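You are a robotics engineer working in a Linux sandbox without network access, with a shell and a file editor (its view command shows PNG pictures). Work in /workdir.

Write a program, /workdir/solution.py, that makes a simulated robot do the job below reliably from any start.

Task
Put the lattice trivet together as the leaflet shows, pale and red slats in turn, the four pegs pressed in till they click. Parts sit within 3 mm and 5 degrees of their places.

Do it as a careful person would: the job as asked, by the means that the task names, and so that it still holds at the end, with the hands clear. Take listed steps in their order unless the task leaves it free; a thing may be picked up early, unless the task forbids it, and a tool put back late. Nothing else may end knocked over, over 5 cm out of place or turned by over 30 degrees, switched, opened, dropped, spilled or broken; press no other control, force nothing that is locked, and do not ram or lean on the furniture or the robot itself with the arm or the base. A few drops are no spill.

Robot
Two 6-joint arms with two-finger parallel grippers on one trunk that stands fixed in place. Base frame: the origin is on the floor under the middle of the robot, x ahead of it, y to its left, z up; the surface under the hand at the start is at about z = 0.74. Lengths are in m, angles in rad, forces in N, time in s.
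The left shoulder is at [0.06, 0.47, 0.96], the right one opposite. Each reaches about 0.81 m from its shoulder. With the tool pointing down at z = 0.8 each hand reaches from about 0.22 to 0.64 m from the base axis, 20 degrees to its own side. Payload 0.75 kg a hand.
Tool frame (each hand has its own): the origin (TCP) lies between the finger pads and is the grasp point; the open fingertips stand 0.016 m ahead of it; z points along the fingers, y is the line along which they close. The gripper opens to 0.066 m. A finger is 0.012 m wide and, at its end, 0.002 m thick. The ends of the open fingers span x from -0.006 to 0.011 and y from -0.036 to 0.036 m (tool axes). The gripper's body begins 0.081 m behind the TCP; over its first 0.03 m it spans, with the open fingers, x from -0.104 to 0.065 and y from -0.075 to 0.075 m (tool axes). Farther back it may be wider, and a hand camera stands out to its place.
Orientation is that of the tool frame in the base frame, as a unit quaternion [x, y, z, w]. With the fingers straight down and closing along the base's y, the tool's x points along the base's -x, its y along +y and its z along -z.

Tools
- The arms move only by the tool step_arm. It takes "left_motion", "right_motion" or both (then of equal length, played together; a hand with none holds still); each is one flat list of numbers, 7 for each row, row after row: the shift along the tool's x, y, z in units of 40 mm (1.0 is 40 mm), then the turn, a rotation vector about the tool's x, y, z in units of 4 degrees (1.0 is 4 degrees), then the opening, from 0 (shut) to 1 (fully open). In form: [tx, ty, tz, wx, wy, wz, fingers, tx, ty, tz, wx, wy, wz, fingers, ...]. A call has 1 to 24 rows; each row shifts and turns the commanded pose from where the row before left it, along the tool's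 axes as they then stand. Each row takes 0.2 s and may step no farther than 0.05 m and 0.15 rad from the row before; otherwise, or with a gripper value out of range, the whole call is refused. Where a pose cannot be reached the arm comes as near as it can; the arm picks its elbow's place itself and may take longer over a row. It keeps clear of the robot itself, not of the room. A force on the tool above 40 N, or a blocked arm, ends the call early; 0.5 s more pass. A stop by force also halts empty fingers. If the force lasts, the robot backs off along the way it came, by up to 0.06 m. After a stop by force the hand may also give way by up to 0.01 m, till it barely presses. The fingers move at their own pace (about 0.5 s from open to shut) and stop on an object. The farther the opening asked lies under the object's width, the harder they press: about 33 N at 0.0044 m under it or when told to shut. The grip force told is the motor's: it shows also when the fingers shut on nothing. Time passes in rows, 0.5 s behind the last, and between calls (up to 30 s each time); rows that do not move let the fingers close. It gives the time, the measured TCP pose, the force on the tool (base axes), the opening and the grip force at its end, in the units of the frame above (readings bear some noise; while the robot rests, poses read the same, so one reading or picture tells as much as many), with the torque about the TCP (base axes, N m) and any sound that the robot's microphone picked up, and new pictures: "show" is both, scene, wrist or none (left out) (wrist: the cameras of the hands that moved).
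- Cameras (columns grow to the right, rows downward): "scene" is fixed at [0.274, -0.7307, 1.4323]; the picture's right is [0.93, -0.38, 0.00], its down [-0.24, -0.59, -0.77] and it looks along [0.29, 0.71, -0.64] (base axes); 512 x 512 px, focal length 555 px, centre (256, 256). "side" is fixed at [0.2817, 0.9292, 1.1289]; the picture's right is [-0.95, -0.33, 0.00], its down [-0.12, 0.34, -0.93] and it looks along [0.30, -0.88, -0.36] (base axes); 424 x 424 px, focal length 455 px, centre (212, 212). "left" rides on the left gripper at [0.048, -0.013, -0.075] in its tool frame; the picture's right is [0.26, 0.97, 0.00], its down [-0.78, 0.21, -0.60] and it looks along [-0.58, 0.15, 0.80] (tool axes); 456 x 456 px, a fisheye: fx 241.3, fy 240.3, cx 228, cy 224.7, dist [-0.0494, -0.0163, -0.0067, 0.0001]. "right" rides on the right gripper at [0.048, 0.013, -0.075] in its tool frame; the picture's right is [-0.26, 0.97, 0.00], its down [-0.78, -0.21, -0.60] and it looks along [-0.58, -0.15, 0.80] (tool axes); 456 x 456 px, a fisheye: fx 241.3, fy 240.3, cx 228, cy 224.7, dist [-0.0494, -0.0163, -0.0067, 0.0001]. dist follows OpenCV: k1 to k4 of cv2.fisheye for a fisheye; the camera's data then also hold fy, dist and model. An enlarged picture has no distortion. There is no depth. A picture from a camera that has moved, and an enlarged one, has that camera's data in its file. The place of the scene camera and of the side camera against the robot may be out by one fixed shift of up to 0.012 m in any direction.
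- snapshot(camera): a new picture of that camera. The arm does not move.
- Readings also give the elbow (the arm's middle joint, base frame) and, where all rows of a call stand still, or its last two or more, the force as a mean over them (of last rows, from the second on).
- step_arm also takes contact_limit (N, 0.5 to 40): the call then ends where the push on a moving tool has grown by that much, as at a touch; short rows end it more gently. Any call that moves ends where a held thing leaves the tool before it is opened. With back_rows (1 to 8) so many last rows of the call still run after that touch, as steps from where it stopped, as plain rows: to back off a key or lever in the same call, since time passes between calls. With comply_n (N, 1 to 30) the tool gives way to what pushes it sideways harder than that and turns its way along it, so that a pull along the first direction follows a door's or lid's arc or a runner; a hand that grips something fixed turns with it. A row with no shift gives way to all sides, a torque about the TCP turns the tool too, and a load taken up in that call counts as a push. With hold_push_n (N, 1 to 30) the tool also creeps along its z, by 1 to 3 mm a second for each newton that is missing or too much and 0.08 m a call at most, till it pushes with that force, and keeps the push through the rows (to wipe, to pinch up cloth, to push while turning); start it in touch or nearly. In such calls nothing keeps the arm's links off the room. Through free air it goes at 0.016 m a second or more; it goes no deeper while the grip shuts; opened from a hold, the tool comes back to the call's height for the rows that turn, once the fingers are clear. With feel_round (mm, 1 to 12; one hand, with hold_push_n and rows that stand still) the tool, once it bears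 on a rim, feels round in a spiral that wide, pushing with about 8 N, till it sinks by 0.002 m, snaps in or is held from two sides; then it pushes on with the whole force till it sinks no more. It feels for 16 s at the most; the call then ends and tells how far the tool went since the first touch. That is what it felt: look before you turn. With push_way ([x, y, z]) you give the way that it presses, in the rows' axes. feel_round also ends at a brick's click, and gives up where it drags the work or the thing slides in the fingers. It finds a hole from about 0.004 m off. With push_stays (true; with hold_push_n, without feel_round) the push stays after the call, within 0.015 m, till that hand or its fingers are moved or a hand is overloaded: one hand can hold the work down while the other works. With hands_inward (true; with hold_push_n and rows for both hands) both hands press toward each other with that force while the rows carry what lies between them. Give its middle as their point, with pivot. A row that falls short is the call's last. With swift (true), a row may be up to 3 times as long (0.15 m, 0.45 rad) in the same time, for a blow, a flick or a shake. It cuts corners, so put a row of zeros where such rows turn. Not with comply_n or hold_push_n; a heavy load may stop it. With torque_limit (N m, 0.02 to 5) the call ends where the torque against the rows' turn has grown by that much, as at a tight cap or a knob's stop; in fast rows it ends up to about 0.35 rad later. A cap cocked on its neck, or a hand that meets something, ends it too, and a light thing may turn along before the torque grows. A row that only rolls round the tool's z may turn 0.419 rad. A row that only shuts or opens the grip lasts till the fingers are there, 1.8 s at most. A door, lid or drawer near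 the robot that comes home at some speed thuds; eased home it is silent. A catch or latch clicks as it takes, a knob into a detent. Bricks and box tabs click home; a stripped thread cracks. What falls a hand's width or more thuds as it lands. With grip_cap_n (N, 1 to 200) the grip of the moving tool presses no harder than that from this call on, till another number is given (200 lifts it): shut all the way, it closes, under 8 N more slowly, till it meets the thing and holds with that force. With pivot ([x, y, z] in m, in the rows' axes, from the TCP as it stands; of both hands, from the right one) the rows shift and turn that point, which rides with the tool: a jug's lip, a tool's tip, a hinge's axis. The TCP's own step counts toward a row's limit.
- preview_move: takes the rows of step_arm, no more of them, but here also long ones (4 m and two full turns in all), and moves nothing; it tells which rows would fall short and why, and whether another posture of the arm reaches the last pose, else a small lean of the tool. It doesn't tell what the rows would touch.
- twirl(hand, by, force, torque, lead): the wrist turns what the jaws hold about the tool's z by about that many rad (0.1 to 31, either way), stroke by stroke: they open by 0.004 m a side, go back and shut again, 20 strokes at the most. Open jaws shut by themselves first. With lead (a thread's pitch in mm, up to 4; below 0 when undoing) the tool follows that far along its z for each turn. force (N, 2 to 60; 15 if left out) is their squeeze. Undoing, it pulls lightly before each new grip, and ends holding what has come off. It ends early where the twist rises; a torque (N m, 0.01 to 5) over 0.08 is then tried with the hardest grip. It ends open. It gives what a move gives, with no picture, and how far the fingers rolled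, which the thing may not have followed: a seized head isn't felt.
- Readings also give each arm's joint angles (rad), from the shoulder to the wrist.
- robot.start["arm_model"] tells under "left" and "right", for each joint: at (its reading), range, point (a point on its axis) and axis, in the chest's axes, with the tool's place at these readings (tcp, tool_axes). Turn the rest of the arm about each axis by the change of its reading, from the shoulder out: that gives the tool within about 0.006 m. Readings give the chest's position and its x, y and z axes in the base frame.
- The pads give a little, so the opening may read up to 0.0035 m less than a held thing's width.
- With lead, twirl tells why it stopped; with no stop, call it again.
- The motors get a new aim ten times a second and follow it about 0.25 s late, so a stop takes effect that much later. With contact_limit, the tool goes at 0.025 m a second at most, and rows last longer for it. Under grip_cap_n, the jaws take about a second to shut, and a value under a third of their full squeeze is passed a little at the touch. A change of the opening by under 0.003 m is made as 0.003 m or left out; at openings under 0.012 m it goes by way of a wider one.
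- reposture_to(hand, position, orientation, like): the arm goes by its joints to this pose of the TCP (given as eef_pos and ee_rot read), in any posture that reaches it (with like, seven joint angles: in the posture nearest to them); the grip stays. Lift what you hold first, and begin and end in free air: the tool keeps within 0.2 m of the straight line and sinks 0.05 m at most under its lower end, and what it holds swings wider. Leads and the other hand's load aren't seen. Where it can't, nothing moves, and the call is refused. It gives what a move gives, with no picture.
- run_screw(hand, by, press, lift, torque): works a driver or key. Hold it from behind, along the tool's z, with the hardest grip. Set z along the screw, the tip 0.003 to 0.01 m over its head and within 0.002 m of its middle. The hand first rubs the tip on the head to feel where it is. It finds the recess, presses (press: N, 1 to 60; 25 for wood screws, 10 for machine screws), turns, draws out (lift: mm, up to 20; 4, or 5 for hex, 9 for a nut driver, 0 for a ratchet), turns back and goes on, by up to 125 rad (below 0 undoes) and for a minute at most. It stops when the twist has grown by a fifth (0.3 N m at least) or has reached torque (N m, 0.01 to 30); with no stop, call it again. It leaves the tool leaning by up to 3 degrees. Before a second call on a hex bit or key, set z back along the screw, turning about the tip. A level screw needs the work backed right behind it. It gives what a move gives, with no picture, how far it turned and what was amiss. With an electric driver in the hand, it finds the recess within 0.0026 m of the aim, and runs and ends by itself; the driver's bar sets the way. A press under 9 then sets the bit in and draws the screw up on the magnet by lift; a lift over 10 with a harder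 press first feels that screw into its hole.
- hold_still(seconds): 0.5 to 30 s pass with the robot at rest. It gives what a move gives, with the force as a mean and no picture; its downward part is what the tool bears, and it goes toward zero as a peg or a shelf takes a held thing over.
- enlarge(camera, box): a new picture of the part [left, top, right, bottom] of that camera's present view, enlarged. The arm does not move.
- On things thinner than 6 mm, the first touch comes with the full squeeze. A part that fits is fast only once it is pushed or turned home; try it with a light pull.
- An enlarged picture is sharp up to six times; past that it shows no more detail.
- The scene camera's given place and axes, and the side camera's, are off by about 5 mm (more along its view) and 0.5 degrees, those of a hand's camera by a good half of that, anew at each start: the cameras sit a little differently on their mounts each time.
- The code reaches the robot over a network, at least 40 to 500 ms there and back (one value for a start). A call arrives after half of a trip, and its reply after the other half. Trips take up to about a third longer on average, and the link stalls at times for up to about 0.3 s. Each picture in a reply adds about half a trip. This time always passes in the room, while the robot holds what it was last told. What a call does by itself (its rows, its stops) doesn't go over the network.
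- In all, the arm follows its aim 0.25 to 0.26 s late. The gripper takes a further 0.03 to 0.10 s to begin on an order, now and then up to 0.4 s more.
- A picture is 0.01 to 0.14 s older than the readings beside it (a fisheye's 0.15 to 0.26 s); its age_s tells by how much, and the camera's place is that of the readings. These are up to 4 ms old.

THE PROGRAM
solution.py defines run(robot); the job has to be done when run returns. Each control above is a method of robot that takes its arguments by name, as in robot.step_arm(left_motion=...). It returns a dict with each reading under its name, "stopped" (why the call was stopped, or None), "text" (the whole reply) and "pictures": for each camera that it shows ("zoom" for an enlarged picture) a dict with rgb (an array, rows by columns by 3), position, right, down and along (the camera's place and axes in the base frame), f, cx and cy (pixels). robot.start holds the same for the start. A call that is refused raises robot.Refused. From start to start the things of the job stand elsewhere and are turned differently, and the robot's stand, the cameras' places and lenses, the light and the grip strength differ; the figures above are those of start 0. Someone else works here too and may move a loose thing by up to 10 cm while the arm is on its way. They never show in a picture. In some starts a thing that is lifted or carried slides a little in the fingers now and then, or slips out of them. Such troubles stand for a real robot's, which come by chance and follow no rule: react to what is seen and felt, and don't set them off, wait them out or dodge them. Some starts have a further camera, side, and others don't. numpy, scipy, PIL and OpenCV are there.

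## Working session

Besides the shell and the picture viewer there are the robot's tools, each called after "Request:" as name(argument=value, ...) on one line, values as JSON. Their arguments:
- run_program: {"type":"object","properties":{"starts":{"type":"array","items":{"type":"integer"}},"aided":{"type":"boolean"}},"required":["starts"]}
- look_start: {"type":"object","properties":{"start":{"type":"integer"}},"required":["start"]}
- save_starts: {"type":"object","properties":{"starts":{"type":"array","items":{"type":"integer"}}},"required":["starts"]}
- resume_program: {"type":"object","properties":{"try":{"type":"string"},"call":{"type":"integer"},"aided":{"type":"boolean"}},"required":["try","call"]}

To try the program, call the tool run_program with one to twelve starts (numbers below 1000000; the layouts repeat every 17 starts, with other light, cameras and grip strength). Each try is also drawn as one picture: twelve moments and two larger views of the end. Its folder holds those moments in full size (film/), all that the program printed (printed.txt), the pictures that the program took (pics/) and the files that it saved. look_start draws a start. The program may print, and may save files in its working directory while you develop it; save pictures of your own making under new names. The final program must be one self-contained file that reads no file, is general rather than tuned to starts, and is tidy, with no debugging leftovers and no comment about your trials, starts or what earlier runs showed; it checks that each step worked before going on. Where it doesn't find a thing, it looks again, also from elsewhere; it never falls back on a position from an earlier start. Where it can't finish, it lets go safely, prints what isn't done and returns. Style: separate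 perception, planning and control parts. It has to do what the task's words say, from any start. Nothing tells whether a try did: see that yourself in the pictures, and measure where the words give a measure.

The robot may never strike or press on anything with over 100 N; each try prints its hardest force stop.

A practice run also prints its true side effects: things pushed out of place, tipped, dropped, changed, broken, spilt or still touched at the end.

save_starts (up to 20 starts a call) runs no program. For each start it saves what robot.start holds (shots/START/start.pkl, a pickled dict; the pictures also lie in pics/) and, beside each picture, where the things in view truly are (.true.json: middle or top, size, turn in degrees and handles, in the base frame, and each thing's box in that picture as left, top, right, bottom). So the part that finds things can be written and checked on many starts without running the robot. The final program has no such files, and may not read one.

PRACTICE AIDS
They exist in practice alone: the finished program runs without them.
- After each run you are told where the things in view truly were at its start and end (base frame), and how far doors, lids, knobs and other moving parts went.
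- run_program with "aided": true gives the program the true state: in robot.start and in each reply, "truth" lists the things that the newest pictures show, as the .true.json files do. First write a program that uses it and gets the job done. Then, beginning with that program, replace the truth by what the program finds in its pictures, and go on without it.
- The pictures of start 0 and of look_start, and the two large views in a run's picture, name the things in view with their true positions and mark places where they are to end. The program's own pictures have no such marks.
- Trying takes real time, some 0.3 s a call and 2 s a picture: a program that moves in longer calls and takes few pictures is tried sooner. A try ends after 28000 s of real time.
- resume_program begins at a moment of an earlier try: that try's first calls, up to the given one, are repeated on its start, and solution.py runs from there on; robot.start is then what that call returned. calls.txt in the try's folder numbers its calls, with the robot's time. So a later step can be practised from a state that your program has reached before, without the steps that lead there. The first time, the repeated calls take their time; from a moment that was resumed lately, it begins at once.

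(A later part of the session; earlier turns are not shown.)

```bash
cd /workdir; cat src/p0_head.py src/p1_model.py src/p2_picture.py
```

```text
"""Puts the lattice trivet together with two arms and their hand cameras.

The file has five parts: models (geometry, shapes, kinematics), perception,
planning, control, and the job that ties them together.
"""
import functools
import itertools

import cv2
import numpy as np
from scipy.optimize import least_squares
from scipy.spatial.transform import Rotation

MM = 0.001
DEG = np.pi / 180
X, Y, Z = np.eye(3)


class Trouble(Exception):
    """A step did not work out."""


# =============================================================================
# Models: geometry
# =============================================================================

def turn(vector):
    """Rotation matrices of rotation vectors."""
    vector = np.array(vector, float)
    return Rotation.from_rotvec(vector.reshape(-1, 3)).as_matrix().reshape(vector.shape + (3,))


def rotvec(rotation):
    """Rotation vectors of rotation matrices or poses."""
    matrix = np.array(rotation[..., :3, :3])
    return Rotation.from_matrix(matrix.reshape(-1, 3, 3)).as_rotvec().reshape(matrix.shape[:-1])


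def pose(rotation=np.eye(3), position=(0, 0, 0)):
    """Homogeneous matrices from rotations and positions."""
    rotation, position = np.asarray(rotation), np.asarray(position)
    out = np.zeros(np.broadcast_shapes(rotation.shape[:-2], position.shape[:-1]) + (4, 4))
    out[..., :3, :3], out[..., :3, 3], out[..., 3, 3] = rotation, position, 1
    return out


def shift(vector):
    return pose(position=vector)


def spin(axis, angle):
    return pose(turn(np.multiply.outer(angle, axis)))


def nudge(twist):
    """The pose of a six-vector: a rotation vector, then a shift."""
    return pose(turn(twist[..., :3]), twist[..., 3:])


def twist_of(step):
    return np.concatenate([rotvec(step), step[..., :3, 3]], -1)


def flat_pose(x, y, z, yaw):
    return pose(turn(np.multiply.outer(yaw, Z)), np.stack(np.broadcast_arrays(x, y, z), -1))


def yaw_of(where):
    return np.arctan2(where[..., 1, 0], where[..., 0, 0])


def inverse(where):
    back = np.swapaxes(where[..., :3, :3], -1, -2)
    return pose(back, -(back @ where[..., :3, 3:])[..., 0])


def apply(where, points):
    return points @ np.swapaxes(where[..., :3, :3], -1, -2) + where[..., None, :3, 3]


def between(start, end, share):
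    """Poses on the straight way from one pose to another."""
    share = np.asarray(share)[..., None]
    rotation = start[:3, :3] @ turn(share * rotvec(inverse(start) @ end))
    return pose(rotation, start[:3, 3] + share * (end[:3, 3] - start[:3, 3]))


def norm(vectors):
    return np.linalg.norm(vectors, axis=-1)


def unit(vectors):
    return vectors / np.maximum(norm(vectors), 1e-12)[..., None]


def wrap(angle, period=2 * np.pi):
    return (angle + period / 2) % period - period / 2


def combinations(*values):
    """Every combination of the given values, as one array for each of them."""
    return [grid.ravel() for grid in np.meshgrid(*values, indexing="ij")]


def box_points(box, spacing):
    """Points spread over the faces of a box, given by two opposite corners."""
    low, high = np.asarray(box, float)
    axes = [np.linspace(a, b, int(np.ceil((b - a) / spacing)) + 1) for a, b in zip(low, high)]
    points = np.stack(combinations(*axes), 1)
    return points[((points == low) | (points == high)).any(1)]


def box_distance(points, box):
    """Distance of points from a box, negative inside."""
    excess = np.maximum(box[0] - points, points - box[1])
    return norm(np.maximum(excess, 0)) + np.minimum(excess.max(-1), 0)


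def first_hit(eye, points, boxes):
    """Where the rays from eye through points first meet boxes; 1 is at the point."""
    ray = points - eye
    ray = np.where(np.abs(ray) < 1e-9, 1e-9, ray)[:, None]
    a, b = (boxes[:, 0] - eye) / ray, (boxes[:, 1] - eye) / ray
    near, far = np.minimum(a, b).max(-1), np.maximum(a, b).min(-1)
    return np.where((near < far) & (near > 0), near, np.inf).min(1)


# =============================================================================
# Models: the parts of the trivet
# =============================================================================

TABLE = 0.74
BOARD_THICKNESS = 0.010
FRAME_HEIGHT = 0.025
POCKET_DEPTH = 0.020
RUNNER_ROWS = np.array([-45, 0, 45]) * MM
SLAT_ROWS = np.array([-86, -43, 0, 43, 86]) * MM
HOLE_X, HOLE_Y = 0.130, 0.068
HOLE_RIM = 0.0057
NOTCH_WIDTH = 0.013
CHAMFER = 0.0015


def line_edge(start, end, face, other_face, convex=True):
    """Samples of an edge: point, tangent, its faces' normals, convexity, length."""
    start, end = np.asarray(start, float), np.asarray(end, float)
    length = norm(end - start)
    count = max(3, int(length / 0.005))
    points = start + np.outer((np.arange(count) + 0.8) / (count + 0.6), end - start)
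    rest = np.r_[unit(end - start), face, other_face, convex, length / count]
    return np.c_[points, np.tile(rest, (count, 1))]


def round_edge(centre, radius, face, outward=1, count=16):
    """Samples of a cylinder's rim, or with outward 0 of a hole's."""
    spokes = turn(np.outer(np.arange(count) * 2 * np.pi / count, Z)) @ X
    return np.c_[centre + radius * spokes, np.cross(Z, spokes), np.tile(face, (count, 1)),
                 outward * spokes, np.ones(count), np.full(count, radius * 2 * np.pi / count)]


def prism_edges(outline, axis, depth, pocket=False):
    """Edges of a prism that reaches from its anticlockwise outline against axis."""
    ahead = np.roll(outline, -1, 0)
    normals = unit(np.cross(ahead - outline, axis)) * (-1 if pocket else 1)
    drop, edges = -depth * axis, []
    for i, (a, b) in enumerate(zip(outline, ahead)):
        if norm(b - a) > 2 * CHAMFER:
            edges.append(line_edge(a, b, axis, normals[i]))
            edges.append(line_edge(a + drop, b + drop, axis if pocket else -axis, normals[i], not pocket))
        edges.append(line_edge(a, a + drop, normals[i - 1], normals[i], normals[i - 1] @ (b - a) < 0))
    return edges


def rectangle(half_x, half_y, z):
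    return np.array([[-half_x, -half_y, z], [half_x, -half_y, z], [half_x, half_y, z], [-half_x, half_y, z]])


class Shape:
    """A part's solid as boxes and its edges as samples, z up as in the finished trivet."""

    def __init__(self, name, material, boxes, edges=(np.zeros((0, 14)),)):
        self.name, self.material = name, material
        self.boxes = np.sort(np.array(boxes, float), axis=1)
        self.bounds = np.array([self.boxes[:, 0].min(0), self.boxes[:, 1].max(0)])
        self.size = self.bounds[1] - self.bounds[0]
        self.edges = np.vstack(edges)
        self.symmetries = spin(Z, np.array([0, np.pi]))

    def points(self):
        return np.vstack([box_points(box, 0.013) for box in self.boxes])

    def edges_from(self, eye):
        """The edge samples for an eye at this place in the shape's frame."""
        return self.edges

    def covers(self, eye, points):
        """Whether the rays from eye through points meet the shape's material."""
        return np.isfinite(first_hit(eye, points, self.boxes))


class NotchedBar(Shape):
    """A runner (notches up, way 1) or a slat (notches down, way -1)."""

    def __init__(self, name, material, length, height, rows, depth, way):
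        half, top, side, c = length / 2, height / 2, 0.006, CHAMFER
        ends = np.r_[half, np.add.outer(rows[::-1], [NOTCH_WIDTH / 2, -NOTCH_WIDTH / 2]).ravel(), -half]
        profile = [(-half, -top), (half, -top)]
        boxes = [[[-half, -side, -top * way], [half, side, (top - depth) * way]]]
        for a, b in ends.reshape(-1, 2):
            profile += [(a, top - depth)] * bool(a < half)
            profile += [(a, top - c), (a - c, top), (b + c, top), (b, top - c)]
            profile += [(b, top - depth)] * bool(b > -half)
            boxes.append([[a, -side, -top * way], [b, side, top * way]])
        outline = np.array([(x, -side * way, z * way) for x, z in profile])
        super().__init__(name, material, boxes, prism_edges(outline, -Y * way, 2 * side))
        self.teeth = ends.reshape(-1, 2).mean(1)


class EndBar(Shape):
    def __init__(self):
        edges = prism_edges(rectangle(0.085, 0.014, 0.006), Z, 0.012)
        for x, way in itertools.product((-HOLE_Y, HOLE_Y), (-1, 1)):
            edges.append(round_edge([x, 0, 0.006 * way], HOLE_RIM, Z * way, 0))
        super().__init__("end bar", "dark", [[[-0.085, -0.014, -0.006], [0.085, 0.014, 0.006]]], edges)
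        self.symmetries = np.vstack([self.symmetries, self.symmetries @ spin(X, np.pi)])
        self.teeth = np.linspace(-0.072, 0.072, 7)


class Peg(Shape):
    """A peg with its origin in the middle of its head and its shaft along -z; both ends are rounded."""

    HEAD, SHAFT, ROUNDING = 0.011, 0.026, 0.002

    def __init__(self):
        self.cylinders = [(0.009, -self.HEAD / 2, self.HEAD / 2), (0.004, -self.HEAD / 2 - self.SHAFT, -self.HEAD / 2)]
        boxes = [[[-r, -r, low], [r, r, high]] for r, low, high in self.cylinders]
        super().__init__("peg", "brass", boxes, [round_edge(-self.HEAD / 2 * Z, 0.009, -Z, count=32)])
        self.boxes = self.boxes * [0.7, 0.7, 1]
        self.points = np.vstack([round_edge(z * Z, r, Z)[:, :3] for r, low, high in self.cylinders for z in (low, high)])
        self.symmetries = spin(Z, np.arange(24) * 15 * DEG)

    def edges_from(self, eye):
        edges, towards = [self.edges], unit(eye * [1, 1, 0])
        for (radius, low, high), end in zip(self.cylinders, (1, -1)):
            for side in np.outer((-radius, radius), np.cross(Z, towards)):
                ends = side + np.outer(np.linspace(low + 1.2 * MM, high - 1.2 * MM, 3 - end), Z)
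                edges += [line_edge(a, b, towards, -towards) for a, b in zip(ends, ends[1:])]
            rim = round_edge(((high if end > 0 else low) - end * self.ROUNDING) * Z, radius - self.ROUNDING, Z,
                             count=24 + 8 * end)
            sights = unit(eye - rim[:, :3])
            normals = unit(np.cross(rim[:, 3:6], sights))
            normals *= np.sign(normals @ (end * Z) + (normals * rim[:, 9:12]).sum(1))[:, None]
            outline = (normals @ (end * Z) > -0.1) & ((normals * rim[:, 9:12]).sum(1) > -0.1)
            edges.append(np.c_[rim[:, :3] + self.ROUNDING * normals, rim[:, 3:6], sights, -sights, rim[:, 12:]][outline])
        return np.vstack(edges)

    def covers(self, eye, points):
        ray, hit = points - eye, np.zeros(len(points), bool)
        nearest = -(ray[:, :2] @ eye[:2]) / np.maximum((ray[:, :2] ** 2).sum(1), 1e-12)
        for radius, low, high in self.cylinders:
            ends = (np.array([[low], [high]]) - eye[2]) / np.where(ray[:, 2] == 0, 1e-9, ray[:, 2])
            share = np.clip(nearest, ends.min(0), ends.max(0))
            hit |= norm(eye[:2] + share[:, None] * ray[:, :2]) < radius
        return hit


def tip_of(peg):
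    """Where the tip of a peg at this pose is."""
    return peg[:3, 3] - (Peg.HEAD / 2 + Peg.SHAFT) * peg[:3, 2]


class Frame(Shape):
    """The frame with its origin in the middle of its top; its material is the grey floor."""

    OUTER, INNER, SLOT_END, SLOT_HALF = (0.145, 0.085), (0.115, 0.075), 0.1367, 0.0066

    def __init__(self):
        (ox, oy), (ix, iy), end, low = self.OUTER, self.INNER, self.SLOT_END, -FRAME_HEIGHT
        steps = np.r_[-iy, np.add.outer(RUNNER_ROWS, [-self.SLOT_HALF, self.SLOT_HALF]).ravel(), iy]
        side = [(end if i % 2 else ix, y, 0) for i in range(7) for y in steps[i:i + 2]]
        pocket = np.vstack([side, np.multiply(side, [-1, -1, 0])])
        edges = prism_edges(rectangle(ox, oy, 0), Z, FRAME_HEIGHT) + prism_edges(pocket, Z, POCKET_DEPTH, True)
        edges = [edge[edge[:, 2] > low + MM] for edge in edges]
        boxes = [[[-ox, -oy, low], [ox, oy, -POCKET_DEPTH]]]
        for way in (-1, 1):
            boxes += [[[-ox, way * iy, low], [ox, way * oy, 0]], [[way * end, -oy, low], [way * ox, oy, 0]]]
            boxes += [[[way * ix, a, low], [way * ox, b, 0]] for a, b in steps.reshape(-1, 2)]
            edges += [round_edge([way * HOLE_X, y, 0], 0.0044, Z, 0) for y in (-HOLE_Y, HOLE_Y)]
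        super().__init__("frame", "grey", boxes, edges)

    def covers(self, eye, points):
        floor = first_hit(eye, points, self.boxes[:1])
        return floor < first_hit(eye, points, self.boxes[1:] + np.array([[-1e-5], [1e-5]]))


FRAME = Frame()
RUNNER = NotchedBar("runner", "dark", 0.272, 0.020, SLAT_ROWS, 0.010, 1)
PALE_SLAT = NotchedBar("pale slat", "pale", 0.146, 0.026, RUNNER_ROWS, 0.007, -1)
RED_SLAT = NotchedBar("red slat", "red", 0.146, 0.026, RUNNER_ROWS, 0.007, -1)
END_BAR = EndBar()
PEG = Peg()
PEG_LYING = 79 * DEG

# The leaflet's steps in order: a shape and its place in the frame's frame.
STEPS = (
    [(RUNNER, flat_pose(0, y, -0.010, 0)) for y in RUNNER_ROWS]
    + [(PALE_SLAT, flat_pose(x, 0, -0.004, np.pi / 2)) for x in SLAT_ROWS[::2]]
    + [(RED_SLAT, flat_pose(x, 0, -0.004, np.pi / 2)) for x in SLAT_ROWS[1::2]]
    + [(END_BAR, flat_pose(x, 0, 0.006, np.pi / 2)) for x in (-HOLE_X, HOLE_X)]
    + [(PEG, flat_pose(x, y, 0.0175, 0)) for x in (-HOLE_X, HOLE_X) for y in (-HOLE_Y, HOLE_Y)]
)
GROUPS = [[0, 1, 2], [3, 4, 5], [6, 7], [8, 9], [10, 11, 12, 13]]
KINDS = (RUNNER, RED_SLAT, END_BAR, PALE_SLAT, PEG)


@functools.lru_cache(None)
def assembly(steps):
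    """The frame with the parts of these steps in their places, as one shape."""
    members = [(FRAME, pose())] + [STEPS[step] for step in steps]
    edges = [np.c_[apply(place, shape.edges[:, :3]),
                   (shape.edges[:, 3:12].reshape(-1, 3) @ place[:3, :3].T).reshape(-1, 9), shape.edges[:, 12:]]
             for shape, place in members]
    return Shape("trivet", "grey", np.vstack([apply(place, shape.boxes) for shape, place in members]), edges)


class Thing:
    """A shape at a pose, and how well the pictures bear that out."""

    evidence = match = seen = 0.0
    inspected = False

    def __init__(self, shape, where, score=1.0):
        self.shape, self.pose, self.score = shape, where, score

    @property
    def position(self):
        return self.pose[:3, 3]

    @property
    def points(self):
        return apply(self.pose, self.shape.points)

    @property
    def extent(self):
        """Opposite corners of the level box around it."""
        corners = apply(self.pose, np.stack(combinations(*self.shape.bounds.T), 1))
        return np.array([corners.min(0), corners.max(0)])


def block(name, x, y, z, holes=()):
    """A plain box with its origin in the middle of its foot, and holes along its top."""
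    edges = prism_edges(rectangle(x / 2, y / 2, z), Z, z) + [round_edge([at, 0, z], 0.0046, Z, 0) for at in holes]
    return Shape(name, "wood", [[[-x / 2, -y / 2, 0], [x / 2, y / 2, z]]], edges)


def ground(points, things):
    """The height of what lies under points: the table, or one of these level things."""
    heights = np.full(points.shape[:-1], TABLE)
    for thing in things:
        near = ((points[..., :2] > thing.extent[0, :2]) & (points[..., :2] < thing.extent[1, :2])).all(-1)
< truncated lines 362-700 >
...es, poses):
    """Where edge samples show at each of many poses near their own, and how strong an edge runs there."""
    picture, some = edges.picture, np.s_[::1 + len(edges.points) // 200]
    pixels = picture.lens.project(apply(inverse(picture.pose) @ poses, edges.points[some]))
    columns, rows = np.moveaxis(np.clip(pixels, 0, picture.lens.size - 1).astype(int), -1, 0)
    return pixels, picture.edginess[edges.directions()[0][some], rows, columns], some


def likely_poses(picture, guess, poses, count, around=()):
    """Those of many poses near a guess whose edges agree best with a picture, and differ."""
    edges = EdgeSamples(picture, guess.shape, guess.pose, around)
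    pixels, strengths, some = agreement(edges, poses)
    scores, chosen = strengths @ edges.directions()[1][some], []
    while len(chosen) < count and len(edges.points):
        best = np.argmax(scores)
        chosen.append(poses[best])
        scores[norm(pixels - pixels[best]).max(1) < 5] = -np.inf
    return chosen


def best_pose(pictures, guess, poses, around=()):
    """The one of many poses near a guess at which the most edge shows in all pictures, and how much."""
    scores = np.zeros(len(poses))
    for picture in pictures:
        edges = EdgeSamples(picture, guess.shape, guess.pose, around)
        _, strengths, some = agreement(edges, poses)
        scores += (strengths - 0.1) @ edges.lengths[some] * some.step
    return scores.max(), poses[np.argmax(scores)]


def widths_from(pixels):
    """Ever narrower search widths for a first guess that may be this far off."""
    return list(np.geomspace(max(pixels, 2), 1.7, int(4 * np.log(max(pixels, 2) / 1.7)) + 2)) + [1.4, 1.2, 1.2]


def fit_edges(pictures, guess, pixels, spread, around=(), axes=np.eye(3), by_material=True):
    """Fits a thing to pictures; spread is the guess's doubt in turn and shift along axes."""
    shape, where = guess.shape, guess.pose
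    into_axes = np.kron(np.eye(2), axes.T @ where[:3, :3]) / np.asarray(spread)[:, None]
    prior = into_axes.T @ into_axes
    for width in widths_from(pixels):
        information, pull = prior.copy(), prior @ twist_of(inverse(where) @ guess.pose)
        found = []
        for picture in pictures:
            edges = EdgeSamples(picture, shape, where, around)
            if len(edges.points) > 5:
                offsets, strengths = edges.search(width, by_material and width > 1.5)
                found.append((edges, offsets, np.minimum(strengths / 0.05, 1)))
        if not found:
            return Thing(shape, guess.pose, 0)
        jacobian = np.vstack([edges.jacobian for edges, _, _ in found])
        offsets, strengths = [np.concatenate([item[i] for item in found]) for i in (1, 2)]
        step = np.zeros(6)
        for robustness in (1.5, 0.6, 0.35):
            misses = offsets - jacobian @ step
            weighted = jacobian.T * strengths / (1 + (misses / (robustness * width)) ** 2) / (0.8 * width) ** 2
            step = np.linalg.solve(information + weighted @ jacobian, pull + weighted @ offsets)
        where = where @ nudge(step)
    matches = strengths * np.exp(-(misses / 0.8) ** 2)
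    lengths = np.concatenate([edges.lengths for edges, _, _ in found])
    outline = np.concatenate([edges.polarity != 0 for edges, _, _ in found]) * lengths
    contrast = np.concatenate([np.clip(edges.contrast() / 0.12, 0, 1) for edges, _, _ in found])
    thing = Thing(shape, where, outline @ (np.sqrt(matches) * contrast) / (outline.sum() + 1e-9))
    thing.evidence = lengths @ (matches - 0.35)
    weights = np.concatenate([edges.directions()[1] for edges, _, _ in found])
    thing.match = weights @ (matches * np.concatenate([edges.purity() for edges, _, _ in found])) / weights.sum()
    thing.seen = max(edges.lengths.sum() / edges.whole_length for edges, _, _ in found)
    thing.information = weighted @ jacobian
    return thing


# =============================================================================
# Perception: finding things on the table
# =============================================================================

FAIR_MATCH, SURE_MATCH = 0.42, 0.5
MAP_CORNER, MAP_CELL, MAP_SHAPE = np.array([0.10, -0.70]), 0.002, (400, 700)


def map_points(heights):
    rows, columns = np.indices(MAP_SHAPE) * MAP_CELL
    return np.dstack([rows + MAP_CORNER[0], columns + MAP_CORNER[1], np.broadcast_to(heights, MAP_SHAPE)])


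def from_above(pictures, heights):
    """The pictures' log colours at these heights over the map, less their median, and where they hold."""
    points, total, count = map_points(heights), 0, 0
    for picture in pictures:
        pixels, steepness = picture.pixels(points), unit(picture.pose[:3, 3] - points)[..., 2]
        weights = sample(picture.usable, pixels, cv2.INTER_NEAREST) * np.maximum(steepness - 0.45, 0) ** 2
        colours = sample(picture.log, pixels)
        if weights.any():
            colours -= np.median(colours[weights > 0][::9], 0)
        total, count = total + colours * weights[..., None], count + weights
    return np.float32(total / (count[..., None] + 1e-9)), np.float32(count > 0.005)


def cue_of(colours, material):
    return colours @ np.float32(CUES[material])


def stencil(rectangles, border, yaw, reach):
    """Kernels for an outline of rectangles (middle x, half length, half width): its rim, and its border on each side."""
    rows, columns = (np.indices((2 * reach + 1,) * 2) - reach) * MAP_CELL
    local = np.dstack([rows, columns]) @ turn(yaw * Z)[:2, :2]
    inside = np.array([np.subtract(halves, np.abs(local - (x, 0))) for x, *halves in rectangles])
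    core, whole, grown = [np.clip((inside + more * border) / MAP_CELL + 0.5, 0, 1).prod(-1).max(0) for more in (-2, 0, 1)]
    kernels = [whole - core, (grown - whole) * (local[..., 1] > 0), (grown - whole) * (local[..., 1] < 0)]
    return [np.float32(kernel / kernel.sum()) for kernel in kernels]


def peaks(scores, least, count, apart):
    """The cells of the best scores that lie apart from each other."""
    best = (scores > least) & (scores == cv2.dilate(scores, np.ones((2 * int(apart / MAP_CELL) + 1,) * 2)))
    return sorted(map(tuple, np.argwhere(best)), key=lambda cell: -scores[cell])[:count]


def find_outline(cue, holds, rectangles, border, yaws, least, count, apart):
    """Places (x, y, yaw) where an outline made of rectangles stands out from its border on the map."""
    reach = int(max(np.hypot(abs(x) + a + border, b + border) for x, a, b in rectangles) / MAP_CELL) + 1
    rows, columns = np.nonzero(holds)
    if not len(rows):
        return []
    window = np.s_[rows.min():rows.max() + 1, columns.min():columns.max() + 1]
    layers = np.dstack([cue * holds, holds])[window]
    scores = []
    for yaw in yaws:
        totals = np.array([cv2.filter2D(layers, -1, kernel, borderType=cv2.BORDER_CONSTANT)
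                           for kernel in stencil(rectangles, border, yaw, reach)])
        (rim, left, right), shares = totals[..., 0] / np.maximum(totals[..., 1], 0.05), totals[..., 1]
        beside = (left * shares[1] + right * shares[2]) / np.maximum(shares[1] + shares[2], 0.05)
        uneven = 0.4 * np.abs(left - right) * np.minimum(shares[1], shares[2])
        scores.append((rim - beside - uneven) * np.clip(1.4 * np.minimum(shares[0], shares[1:].mean(0)) - 0.3, 0, 1))
    corner = MAP_CORNER + np.array([rows.min(), columns.min()]) * MAP_CELL
    return [(*(corner + np.array(cell) * MAP_CELL), yaws[np.argmax([score[cell] for score in scores])])
            for cell in peaks(np.max(scores, 0), least, count, apart)]


def find_frame(picture, heading, steps):
    """The frame with the parts of these steps, anywhere in one picture and the way round nearer to heading; or None."""
    yaws, reds = heading + np.arange(-15, 15) * 6 * DEG, [STEPS[step][1] for step in steps if STEPS[step][0] is RED_SLAT]
    colours, holds = from_above([picture], TABLE + 0.012)
    places = find_outline(cue_of(colours, "grey"), holds, [(0, *FRAME.INNER)], 0.016, yaws, 0.03, 3, 0.04)
    if reds:
        colours, holds = from_above([picture], TABLE + 0.032)
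        stripes = [(place[0, 3], *RED_SLAT.size[1::-1] / 2) for place in reds]
        places = find_outline(cue_of(colours, "red"), holds, stripes, 0.012, yaws, 0.03, 3, 0.02) + places
    found = []
    for x, y, yaw in places:
        frame = Thing(FRAME, flat_pose(x, y, TABLE + FRAME_HEIGHT, yaw))
        for pixels in (14, 4):
            if steps:
                frame = track_trivet(picture, frame.pose, steps)
            else:
                frame = fit_edges([picture], frame, pixels, (0.06,) * 3 + (0.02,) * 3)
        if frame.seen > 0.3 and (frame.match > SURE_MATCH if steps else frame.score > 0.6):
            found.append(frame)
            if frame.match > 0.6:
                break
    return max(found, key=lambda frame: frame.evidence, default=None)


def plainness(pictures, part, around):
    """How free a bar's faces are of edges that cross them, as notches do where the part's pose has none."""
    shape, crossed, total = part.shape, 0, 1e-9
    (half, side, top), shares = shape.bounds[1], np.linspace(-0.6, 0.6, 4)
    ring = [(0, way * side, share * top) for way in (-1, 1) for share in shares]
    ring += [(0, share * side, way * top) for way in (-1, 1) for share in shares]
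    lines = np.array(ring)[:, None] + np.outer(np.arange(2 * MM - half, half - 2 * MM, MM), X)
    points = lines.reshape(-1, 3)
    for picture in pictures * (shape is not PEG):
        edges = EdgeSamples(picture, shape, part.pose, around)
        seen = np.abs(first_hit(edges.eye, points, shape.boxes) - 1) < 1e-3
        seen[seen] = picture.shows(apply(part.pose, points[seen]), around)
        slope, weights = edges.foreign_slope(lines)
        weights = weights * seen.reshape(weights.shape)
        crossed, total = crossed + (weights * slope ** 4 / (slope ** 4 + 0.07 ** 4)).sum(), total + weights.sum()
    return np.exp(-3 * max(crossed / total - 0.02, 0))


def fit_resting(picture, guess, around):
    """Fits a thing that is taken to rest as the guess does."""
    tilt = 0.04 if guess.shape is PEG else 0.01
    part = fit_edges([picture], guess, 20, (tilt, tilt, 0.15, 0.015, 0.015, 0.0015), around)
    part.score *= plainness([picture], part, around)
    return part


def fit_seated(pictures, shape, place, around):
    """Fits a part that should lie in a place, but may stand proud of it at either end."""
    pitch = 0.009 / shape.size[0] * (shape is not PEG)
    starts = [place @ shift(rise * Z) @ spin(Y, way * pitch) for rise, way in ((0, 0), (0.0045, 1), (0.0045, -1), (0.009, 0))]
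    fits = [fit_edges(pictures, Thing(shape, start), 4, (0.02,) * 3 + (0.003,) * 3, around, by_material=False)
            for start in starts]
    return max(fits, key=lambda fit: fit.match + 0.05 * (fit is fits[0]))


HELD_SPREAD = (0.015, 0.1, 0.015, 0.004, 0.0005, 0.003)


def fit_held(picture, guess):
    """Fits a thing that lies flat between the pads of the picture's hand, and may have slid."""
    tool, grid = picture.arm.tool, np.arange(-5, 6) * 0.0016
    x, z, pitch = combinations(grid, grid[1:-1], np.arange(-14, 15) * (0.06 if guess.shape is PEG else 0.016))
    pad = tool @ shift(FINGERTIP - 0.006 * Z)
    poses = pad @ flat_pose(x, 0, z, 0) @ spin(Y, pitch) @ inverse(pad) @ guess.pose
    fits = [fit_edges([picture], Thing(guess.shape, where), 2.5, HELD_SPREAD, (), tool[:3, :3], False)
            for where in [guess.pose] + likely_poses(picture, guess, poses, 4)]
    return max(fits, key=lambda fit: fit.match + 0.05 * (fit is fits[0]))


def fit_held_closely(close_up, guesses):
    """Refines guesses of a held thing in an enlarged picture."""
    axes = close_up.arm.tool[:3, :3]
    fits = [fit_edges([close_up], guess, pixels, HELD_SPREAD, (), axes, False) for guess in guesses for pixels in (4, 9)]
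    return max(fits, key=lambda fit: fit.match)


def find_hole(picture, guess, around):
    """Where an end bar's hole shows in the plane of the bar's top: a rim of steep shading in a plain face."""
    offsets = np.stack(combinations(*[np.arange(-100, 101) * 0.2 * MM] * 2, [0]), 1)
    points, distances = guess + offsets.reshape(201, 201, 3), norm(offsets).reshape(201, 201)
    shown = np.float32(picture.shows(guess + offsets, around).reshape(201, 201))
    slope = np.hypot(*np.gradient(cv2.GaussianBlur(sample(picture.log, picture.pixels(points)).mean(2), (0, 0), 1)))
    steep = slope ** 2 / (slope ** 2 + max(0.018, 2 * np.median(slope)) ** 2)
    rings = [np.float32(np.abs(distances[60:-60, 60:-60] - HOLE_RIM - more * MM) < 0.75 * MM) for more in (-0.45, 1.05)]
    rim, face = [cv2.filter2D(steep * shown, -1, ring) / np.maximum(cv2.filter2D(shown, -1, ring), 0.6 * ring.sum())
                 for ring in rings]
    scores = (rim - face) * (distances < 0.012)
    note('hole', scores.max(), offsets[np.argmax(scores)] * 1000)
    return guess + offsets[np.argmax(scores)] if scores.max() > 0.22 else None


def find_peg_over_hole(close_ups, peg, hole, hand):
    """The pose of a held peg against a hole, from enlarged pictures that show both; or None."""
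    views, weight, pull = {}, 0.02 * np.eye(3), np.zeros(3)
    for picture in close_ups:
        sight = hole - picture.pose[:3, 3]
        pixels = picture.lens.focal[0] / norm(sight) * MM
        fits = [fit_edges([picture], peg, doubt * pixels, (0.03,) * 3 + (0.002,) * 3, [hand], by_material=doubt > 2)
                for doubt in (1.5, 4)]
        seen = max(fits, key=lambda fit: fit.match)
        found = find_hole(picture, hole, [seen, hand])
        note('over', picture.arm.side, [round(float(f.match), 2) for f in fits], seen.seen, (tip_of(seen.pose) - tip_of(peg.pose)) * 1000, picture=picture, things=[seen])
        if found is not None and seen.match > 0.4:
            across = np.eye(3) - np.outer(unit(sight), unit(sight))
            weight, pull = weight + across, pull + across @ (tip_of(seen.pose) - tip_of(peg.pose) + hole - found)
            views[picture] = tip_of(seen.pose)
    if not views:
        return None
    guess = Thing(PEG, shift(np.linalg.solve(weight, pull)) @ peg.pose)
    for picture, tip in views.items():
        picture.offset = shift(tip_of(guess.pose) - tip)
    return fit_edges(views, guess, 4, (0.03,) * 3 + (0.001,) * 3, [hand], by_material=False).pose


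def track_trivet(picture, where, steps, around=()):
    """Fits the frame, with the parts of these steps in it, near where it was."""
    guess, grid = Thing(assembly(tuple(sorted(steps))), where), np.arange(-6, 7) * 0.002
    x, y, yaw = combinations(grid, grid, np.arange(-4, 5) * 0.014)
    spread = (0.004, 0.004, 0.02, 0.003, 0.003, 0.0015)
    fits = [fit_edges([picture], Thing(guess.shape, start), 3, spread, around, by_material=False)
            for start in likely_poses(picture, guess, where @ flat_pose(x, y, 0, yaw), 2, around)]
    return max(fits, key=lambda fit: fit.match, default=guess)
```

```bash
cd /workdir; sed -n 230,386p src/p1_model.py
```

```text
def ground(points, things):
    """The height of what lies under points: the table, or one of these level things."""
    heights = np.full(points.shape[:-1], TABLE)
    for thing in things:
        near = ((points[..., :2] > thing.extent[0, :2]) & (points[..., :2] < thing.extent[1, :2])).all(-1)
        local = apply(inverse(thing.pose), points[near])[:, None, :2]
        low, high = np.moveaxis(thing.shape.boxes, 1, 0)
        over = ((local > low[:, :2]) & (local < high[:, :2])).all(-1)
        heights[near] = np.maximum(heights[near], (over * (thing.position[2] + high[:, 2])).max(1))
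    return heights


TRUNK = Thing(block("robot's trunk", 0.06, 1.1, 0.093), shift([0.148, 0, TABLE]))


class Scene:
    """What is known of the table; the fitted parts are kept by step, in the frame's frame."""

    def __init__(self):
        self.table = self.frame = None
        self.loose, self.fitted = [], {}
        self.fixtures = [Thing(block("unexplored", 0.3, 0.7, 0.28), shift([0.84, 0, TABLE]))]

    def parts(self):
        return self.loose + [Thing(part.shape, self.frame.pose @ part.pose) for part in self.fitted.values()]

    def bar_hole(self, step):
        """The step of the end bar that a peg's step goes through, and the middle of that hole's upper rim."""
        bar = GROUPS[3][int(STEPS[step][1][0, 3] > 0)]
        holes = apply(self.fitted[bar].pose, np.outer([-HOLE_Y, HOLE_Y], X))
        hole = min(holes, key=lambda hole: norm(hole - STEPS[step][1][:3, 3]))
        return bar, apply(self.frame.pose, np.array([[*hole[:2], END_BAR.size[2]]]))[0]

    def missing(self, shape):
        """How many parts of a shape are neither fitted nor known to lie somewhere."""
        return sum(wanted is shape for wanted, _ in STEPS) - sum(part.shape is shape for part in self.parts())

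    def things(self, without=None, fitted=True):
        things = [TRUNK] + self.fixtures + [self.frame] * bool(self.frame) + (self.parts() if fitted else self.loose)
        return [thing for thing in things if thing is not without]


# =============================================================================
# Models: the arms
# =============================================================================

UPPER_ARM = np.array([0.05955, 0, 0.3])
FOREARM = 0.3
HAND = 0.1997
JOINT_LOW = np.array([-1.6, -1.6, 0.15, -2.2, 0.12, -2.85])
JOINT_HIGH = np.array([1.6, 1.18, 2.9, 2.2, 2.1, 2.85])
FULL_OPENING = 0.066
FINGERTIP = np.array([0.0025, 0, 0.016])
FINGERTIP_HALF_WIDTH = 0.005

# Cross sections of a finger: z, least and greatest x, inner and outer y from its pad.
FINGER = np.array([[16, -2.4, 7.4, 0, 2.6], [-20, -16, 14, 3, 18.5], [-32, -22, 16, 4.5, 22],
                   [-40, -26, 25, 5, 24], [-48, -28, 27, 5.5, 25], [-75, -21, 20, 6.5, 25]]) * MM


def finger_corners(gap, heights):
    """Corners of both fingers' cross sections, by finger, height and corner."""
    z, low, high, inner, outer = [np.interp(-heights, -FINGER[:, 0], column) for column in FINGER.T]
    corners = np.array([[x, gap / 2 + y, z] for x in (low, high) for y in (inner, outer)]).transpose(2, 0, 1)
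    return np.array([corners, corners * [1, -1, 1]])


class Hand(Shape):
    """The gripper at a gap, in the tool frame, with the room that its points should keep."""

    BODY = np.array([[[-22, -75, -100], [22, 75, -70]], [[-35, -30, -200], [35, 30, -90]],
                     [[38, -24, -86], [61, 24, -66]], [[-108, -23, -136], [-66, 23, -95]]]) * MM

    def __init__(self, gap):
        corners = finger_corners(gap, np.array([16, 12, 8, 3, -3, -11, -20, -32, -42, -55, -70]) * MM)
        slices = np.concatenate([corners[:, :-1], corners[:, 1:]], 2).reshape(-1, 8, 3)
        super().__init__("hand", "dark", np.vstack([np.stack([slices.min(1), slices.max(1)], 1), self.BODY]))
        middles = (corners[:, :, :2] + corners[:, :, 2:]) / 2
        self.points = np.vstack([corners.reshape(-1, 3), middles.reshape(-1, 3)]
                                + [box_points(box, 0.03) for box in self.BODY])
        self.margins = 0.04 * norm(self.points * [1, 0.5, 1] - FINGERTIP)


FOREARM_BULK = Shape("forearm", "dark", [[[-0.035, -0.035, -0.03], [0.035, 0.035, FOREARM + 0.03]]])


class Fingertips(Shape):
    """The outlines of both fingertips at a gap, about the place of the camera that sees them."""

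    RIDGES = np.array([[[7.4, 2.6, 16], [12.4, 14.1, -10]], [[7.4, -0.3, 16], [-2.3, -0.3, 16]],
                       [[-2.3, -0.3, 16], [-11.5, 2.1, -10]]]) * MM

    def __init__(self, gap, camera):
        ridges = [(ridge + Y * gap / 2) * [1, way, 1] - camera for way in (1, -1) for ridge in self.RIDGES]
        edges = [line_edge(*np.linspace(a, b, 3)[i:i + 2], X, -X) for a, b in ridges for i in (0, 1)]
        super().__init__("fingertips", "dark", [[[0, 0, -1], [MM, MM, -0.9]]], edges)
        self.corners = [np.vstack(ridges[:3]), np.vstack(ridges[3:])]

    def covers(self, eye, points):
        def flat(places):
            return np.float32((places - eye)[:, :2] / (places - eye)[:, 2:])
        hulls = [cv2.convexHull(flat(corners)) for corners in self.corners]
        return np.array([any(cv2.pointPolygonTest(hull, spot.tolist(), False) > 0 for hull in hulls)
                         for spot in flat(points)])


class Kinematics:
    """Joint readings and tool poses of one arm, with corrections of its joints, base and hand."""

    def __init__(self, side, corrections=np.zeros(18)):
        self.sign = -1 if side == "left" else 1
        self.shoulder = np.array([0.06, -0.47 * self.sign, 0.96])
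        self.offsets = corrections[:6]
        self.base = shift(self.shoulder) @ nudge(corrections[6:12])
        self.hand = shift(HAND * Z) @ nudge(corrections[12:])

    def links(self, joints):
        """Poses of the elbow, the wrist and the tool."""
        q = np.moveaxis(joints + self.offsets, -1, 0)
        elbow = self.base @ spin(Z, self.sign * q[0]) @ spin(Y, q[1]) @ shift(UPPER_ARM)
        wrist = elbow @ spin(Y, q[2]) @ shift(FOREARM * Z)
        return elbow, wrist, wrist @ spin(Z, self.sign * q[3]) @ spin(Y, q[4]) @ spin(Z, self.sign * q[5]) @ self.hand

    def tool(self, joints):
        return self.links(joints)[2]

    def joints(self, tool):
        wrist = inverse(self.base) @ tool @ inverse(self.hand)
        x, y, z = np.moveaxis(wrist[..., :3, 3], -1, 0)
        upper, skew = norm(UPPER_ARM), np.arctan2(UPPER_ARM[0], UPPER_ARM[2])
        bend = np.arccos(np.clip((x * x + y * y + z * z - upper ** 2 - FOREARM ** 2) / (2 * upper * FOREARM), -1, 1))
        waist = np.arctan2(y, x)
        shoulder = (np.arctan2(np.hypot(x, y), z) - skew
                    - np.arctan2(FOREARM * np.sin(bend), upper + FOREARM * np.cos(bend)))
        rest = inverse(spin(Z, waist) @ spin(Y, shoulder + bend + skew)) @ wrist
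        return np.stack([self.sign * waist, shoulder, bend + skew,
                         self.sign * np.arctan2(rest[..., 1, 2], rest[..., 0, 2]),
                         np.arccos(np.clip(rest[..., 2, 2], -1, 1)),
                         self.sign * np.arctan2(rest[..., 2, 1], -rest[..., 2, 0])], -1) - self.offsets

    def stretch(self, tool):
        """Distance from the shoulder to the wrist."""
        return norm((tool @ inverse(self.hand))[..., :3, 3] - self.base[:3, 3])

    def reaches(self, tool, limit):
        """Whether tool poses lie within this stretch and the joints' ranges."""
        near = self.stretch(tool) < limit
        joints = self.joints(tool[near])
        near[near] = ((joints > JOINT_LOW) & (joints < JOINT_HIGH)).all(-1)
        return near

    def shoulder_load(self, joints):
        """Torque of the arm's weight at the shoulder."""
        elbow, wrist, tool = [norm(link[..., :2, 3] - self.shoulder[:2]) for link in self.links(joints)]
        return 8.8 * elbow + 7.0 * wrist + 3.8 * tool
```

```bash
cd /workdir; sed -n 1,215p src/p2_picture.py
```

```text
# =============================================================================
# Perception: pictures
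# =============================================================================

def camera_pose(data):
    axes = np.array([data["right"], data["down"], data["along"]]).T
    return pose(Rotation.from_matrix(axes).as_matrix(), data["position"])


class Lens:
    """Maps between points in a camera's frame and its pixels."""

    def __init__(self, data):
        self.size = data["rgb"].shape[0]
        self.focal = np.array([data["f"], data.get("fy", data["f"])])
        self.centre = np.array([data["cx"], data["cy"]])
        self.distortion = np.r_[1, data["dist"]] if data.get("model") == "fisheye" else None

    def project(self, points):
        if self.distortion is None:
            scale = 1 / np.maximum(points[..., 2], 1e-4)
        else:
            radius = norm(points[..., :2]) + 1e-12
            angle = np.minimum(np.arctan2(radius, points[..., 2]), 1.3)
            scale = angle * np.polyval(self.distortion[::-1], angle ** 2) / radius
        return points[..., :2] * scale[..., None] * self.focal + self.centre

    def open_pixels(self, mount, gap, margin):
        """The pixels that show more than the fingers and the rim of the lens."""
        mask = np.zeros((self.size, self.size), np.uint8)
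        if self.distortion is None:
            mask[:] = 1
        else:
            cv2.circle(mask, tuple(int(c) for c in self.centre), int(0.97 * self.focal[0]), 1, -1)
            mask[int(self.centre[1] + 0.7 * self.focal[1]):] = 0
        heights = np.sort(np.r_[FINGER[:, 0], -0.005, -0.06])
        corners = apply(inverse(mount), finger_corners(gap, heights).reshape(-1, 3)).reshape(2, -1, 4, 3)
        for finger in corners:
            for a, b in zip(finger, finger[1:]):
                ends = np.vstack([a, b])
                pixels = self.project((ends[:, None] + ends[None]).reshape(-1, 3) / 2)
                cv2.fillConvexPoly(mask, cv2.convexHull(np.clip(pixels, -5000, 5000).astype(np.int32)), 0)
        mask[[0, -1]] = mask[:, [0, -1]] = 0
        return cv2.distanceTransform(mask, cv2.DIST_L2, 3) > margin


def sample(image, pixels, interpolation=cv2.INTER_LINEAR):
    """An image's values at pixel positions; zero outside of it."""
    count, width = pixels.size // 2, 256
    places = np.resize(np.float32(pixels - 0.5), (count // width + 1, width, 2))
    return cv2.remap(image, places, None, interpolation).reshape(-1, *image.shape[2:])[:count].reshape(
        pixels.shape[:-1] + image.shape[2:])


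# How much a pixel looks like each material, as weights of its log red, green and blue.
CUES = {
    "grey": (-1.0, 0.0, 1.0),
    "dark": (0.8, -1.9, 0.75),
    "red": (1.0, -1.6, 0.5),
    "pale": (-1.7, 1.0, 0.95),
    "brass": (0.3, 0.7, -1.3),
    "wood": (-0.3, 1.3, -1.0),
}


class Picture:
    """A hand camera's picture. Its pose follows the arm's latest calibration."""

    def __init__(self, arm, data, calibrated=True):
        self.arm, self.joints, self.lens = arm, arm.joints, Lens(data)
        self.data, self.rgb, self.offset = data, data["rgb"], pose()
        self.light = cv2.GaussianBlur((self.rgb.astype(np.float32) / 255) ** 2.2, (0, 0), 0.7)
        self.log = np.log(cv2.GaussianBlur(self.rgb.astype(np.float32), (0, 0), 0.7) + 12)
        margin = self.lens.focal[0] * (0.017 if calibrated else 0.06)
        self.usable = self.lens.open_pixels(arm.mount, arm.gap, margin).astype(np.uint8)
        self.cues = {material: cue_of(self.log, material) for material in CUES}

    @property
    def pose(self):
        return self.offset @ self.arm.kinematics.tool(self.joints) @ self.arm.mount

    def align(self, seen, where):
        """Corrects the picture's pose so that a thing seen in it lies at a given pose."""
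        self.offset = where @ inverse(seen.pose) @ self.offset

    def edginess(self):
        """How strong an edge runs near each pixel, for eight directions of its normal."""
        down, right = np.gradient(self.log, axis=(0, 1))
        maps = []
        for angle in np.arange(8) * np.pi / 8:
            slope = norm(right * np.float32(np.cos(angle)) + down * np.float32(np.sin(angle))) * self.usable
            slope = cv2.dilate(slope / (slope + 0.08), np.ones((3, 3)))
            maps.append(cv2.GaussianBlur(slope, (0, 0), 1) - 0.5 * cv2.GaussianBlur(slope, (0, 0), 6))
        return np.array(maps)

    def pixels(self, points):
        return self.lens.project(apply(inverse(self.pose), points))

    def shows(self, points, around=()):
        """Which points lie in the picture, and not behind these things."""
        seen, eye = sample(self.usable, self.pixels(points), cv2.INTER_NEAREST) > 0, self.pose[None, :3, 3]
        for thing in around:
            back, grown = inverse(thing.pose), thing.shape.boxes + np.array([[-4e-4], [4e-4]])
            seen &= first_hit(apply(back, eye)[0], apply(back, points), grown) > 1
        return seen


# =============================================================================
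# Perception: fitting a shape's edges
# =============================================================================

class EdgeSamples:
    """The edges of a shape that a picture should show, and where it does show them."""

    def __init__(self, picture, shape, where, around):
        self.picture, self.shape, self.material = picture, shape, shape.material
        self.to_camera = inverse(picture.pose) @ where
        self.eye = eye = inverse(self.to_camera)[:3, 3]
        edges = shape.edges_from(eye)
        facing = [((eye - edges[:, :3]) * edges[:, i:i + 3]).sum(1) >= 0 for i in (6, 9)]
        edges = edges[np.where(edges[:, 12] > 0, facing[0] | facing[1], facing[0] & facing[1])]
        edges = edges[first_hit(eye, edges[:, :3], shape.boxes + np.array([[3e-4], [-3e-4]])) > 1]
        self.whole_length = edges[:, 13].sum()
        seen = picture.shows(apply(where, edges[:, :3]), around)
        self.points, tangents, self.lengths = edges[seen, :3], edges[seen, 3:6], edges[seen, 13]
        self.spans = self.project(self.points[:, None] + np.outer(self.lengths, (-0.9, 0.9))[..., None] * tangents[:, None])
        across = np.cross(tangents, unit(eye - self.points))
        self.lengths = self.lengths * norm(across)
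        self.across = across = unit(across)
        self.pixels = self.project(self.points)
        along = unit(self.project(self.points + 1e-4 * tangents) - self.pixels)
        moved = (self.project(self.points + 1e-4 * across) - self.pixels) / 1e-4
        normals = moved - along * (moved * along).sum(1)[:, None]
        self.normals, self.scales = unit(normals), norm(normals)
        self.jacobian = np.c_[np.cross(self.points, across), across] * self.scales[:, None]
        sides = [shape.covers(eye, self.points + way * 8e-4 * across) for way in (1, -1)]
        self.polarity = sides[0].astype(int) - sides[1]

    def project(self, points):
        return self.picture.lens.project(apply(self.to_camera, points))

    def slope(self, lines):
        light = sample(self.picture.light, lines)
        return 0.4 * norm(np.gradient(light, axis=1) / (light.mean(1, keepdims=True) + 0.01))

    def search(self, width, by_material):
        """Offset and strength of the picture's edge near each sample."""
        step = max(0.5, width / 5)
        offsets = np.arange(-int(3 * width / step) - 3, int(3 * width / step) + 4) * step
        lines = self.pixels[:, None] + offsets[None, :, None] * self.normals[:, None]
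        if by_material:
            slope = np.gradient(sample(self.picture.cues[self.material], lines), axis=1)
            slope = np.maximum(slope * self.polarity[:, None], 0)
        else:
            slope = self.slope(lines)
        slope = slope / step * sample(self.picture.usable, lines, cv2.INTER_NEAREST)
        weights = (slope * np.exp(-0.25 * (offsets / width) ** 2)) ** 4
        return (weights @ offsets) / (weights.sum(1) + 1e-30), weights.max(1) ** 0.25

    def contrast(self):
        """How much more the shape's side of each sample looks like its material."""
        steps = np.array([-2.2, 2.2])[None, :, None] * self.normals[:, None]
        cue = sample(self.picture.cues[self.material], self.pixels[:, None] + steps)
        return (cue[:, 1] - cue[:, 0]) * self.polarity

    def purity(self):
        """How free the shape's side of each sample is of edges that aren't the shape's own."""
        inside = self.points[:, None] + np.outer(self.polarity, np.linspace(0, 0.009, 28))[..., None] * self.across[:, None]
        covered = self.shape.covers(self.eye, inside.reshape(-1, 3)).reshape(inside.shape[:2])
        slope, weights = self.foreign_slope(inside)
        return 1 / (1 + ((slope * covered * (weights > 0)).max(1) / 0.06) ** 4 * (self.shape is not PEG))

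    def foreign_slope(self, lines):
        """The picture's slope along lines on the shape, and its pixels per point away from the shape's own edges."""
        foreign, pixels = self.picture.usable.copy(), self.project(lines)
        cv2.polylines(foreign, np.round(self.spans - 0.5).astype(np.int32), False, 0, 5)
        steps = np.maximum(norm(np.gradient(pixels, axis=1)), 0.3)
        return self.slope(pixels) / steps, steps * sample(foreign, pixels, cv2.INTER_NEAREST)

    def directions(self):
        """Which of eight directions each sample's normal has, and weights that favour the rare ones."""
        directions = np.round(np.arctan2(*self.normals.T[::-1]) * 8 / np.pi).astype(int) % 8
        return directions, np.bincount(directions)[directions] ** -0.5


def agreement(edges, poses):
    """Where edge samples show at each of many poses near their own, and how strong an edge runs there."""
    picture, some = edges.picture, np.s_[::1 + len(edges.points) // 200]
    pixels = picture.lens.project(apply(inverse(picture.pose) @ poses, edges.points[some]))
    columns, rows = np.moveaxis(np.clip(pixels, 0, picture.lens.size - 1).astype(int), -1, 0)
    return pixels, picture.edginess[edges.directions()[0][some], rows, columns], some


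def likely_poses(picture, guess, poses, count, around=()):
    """Those of many poses near a guess whose edges agree best with a picture, and differ."""
    edges = EdgeSamples(picture, guess.shape, guess.pose, around)
    pixels, strengths, some = agreement(edges, poses)
    scores, chosen = strengths @ edges.directions()[1][some], []
    while len(chosen) < count and len(edges.points):
        best = np.argmax(scores)
        chosen.append(poses[best])
        scores[norm(pixels - pixels[best]).max(1) < 5] = -np.inf
    return chosen


def best_pose(pictures, guess, poses, around=()):
    """The one of many poses near a guess at which the most edge shows in all pictures, and how much."""
    scores = np.zeros(len(poses))
    for picture in pictures:
        edges = EdgeSamples(picture, guess.shape, guess.pose, around)
        _, strengths, some = agreement(edges, poses)
        scores += (strengths - 0.1) @ edges.lengths[some] * some.step
    return scores.max(), poses[np.argmax(scores)]
```

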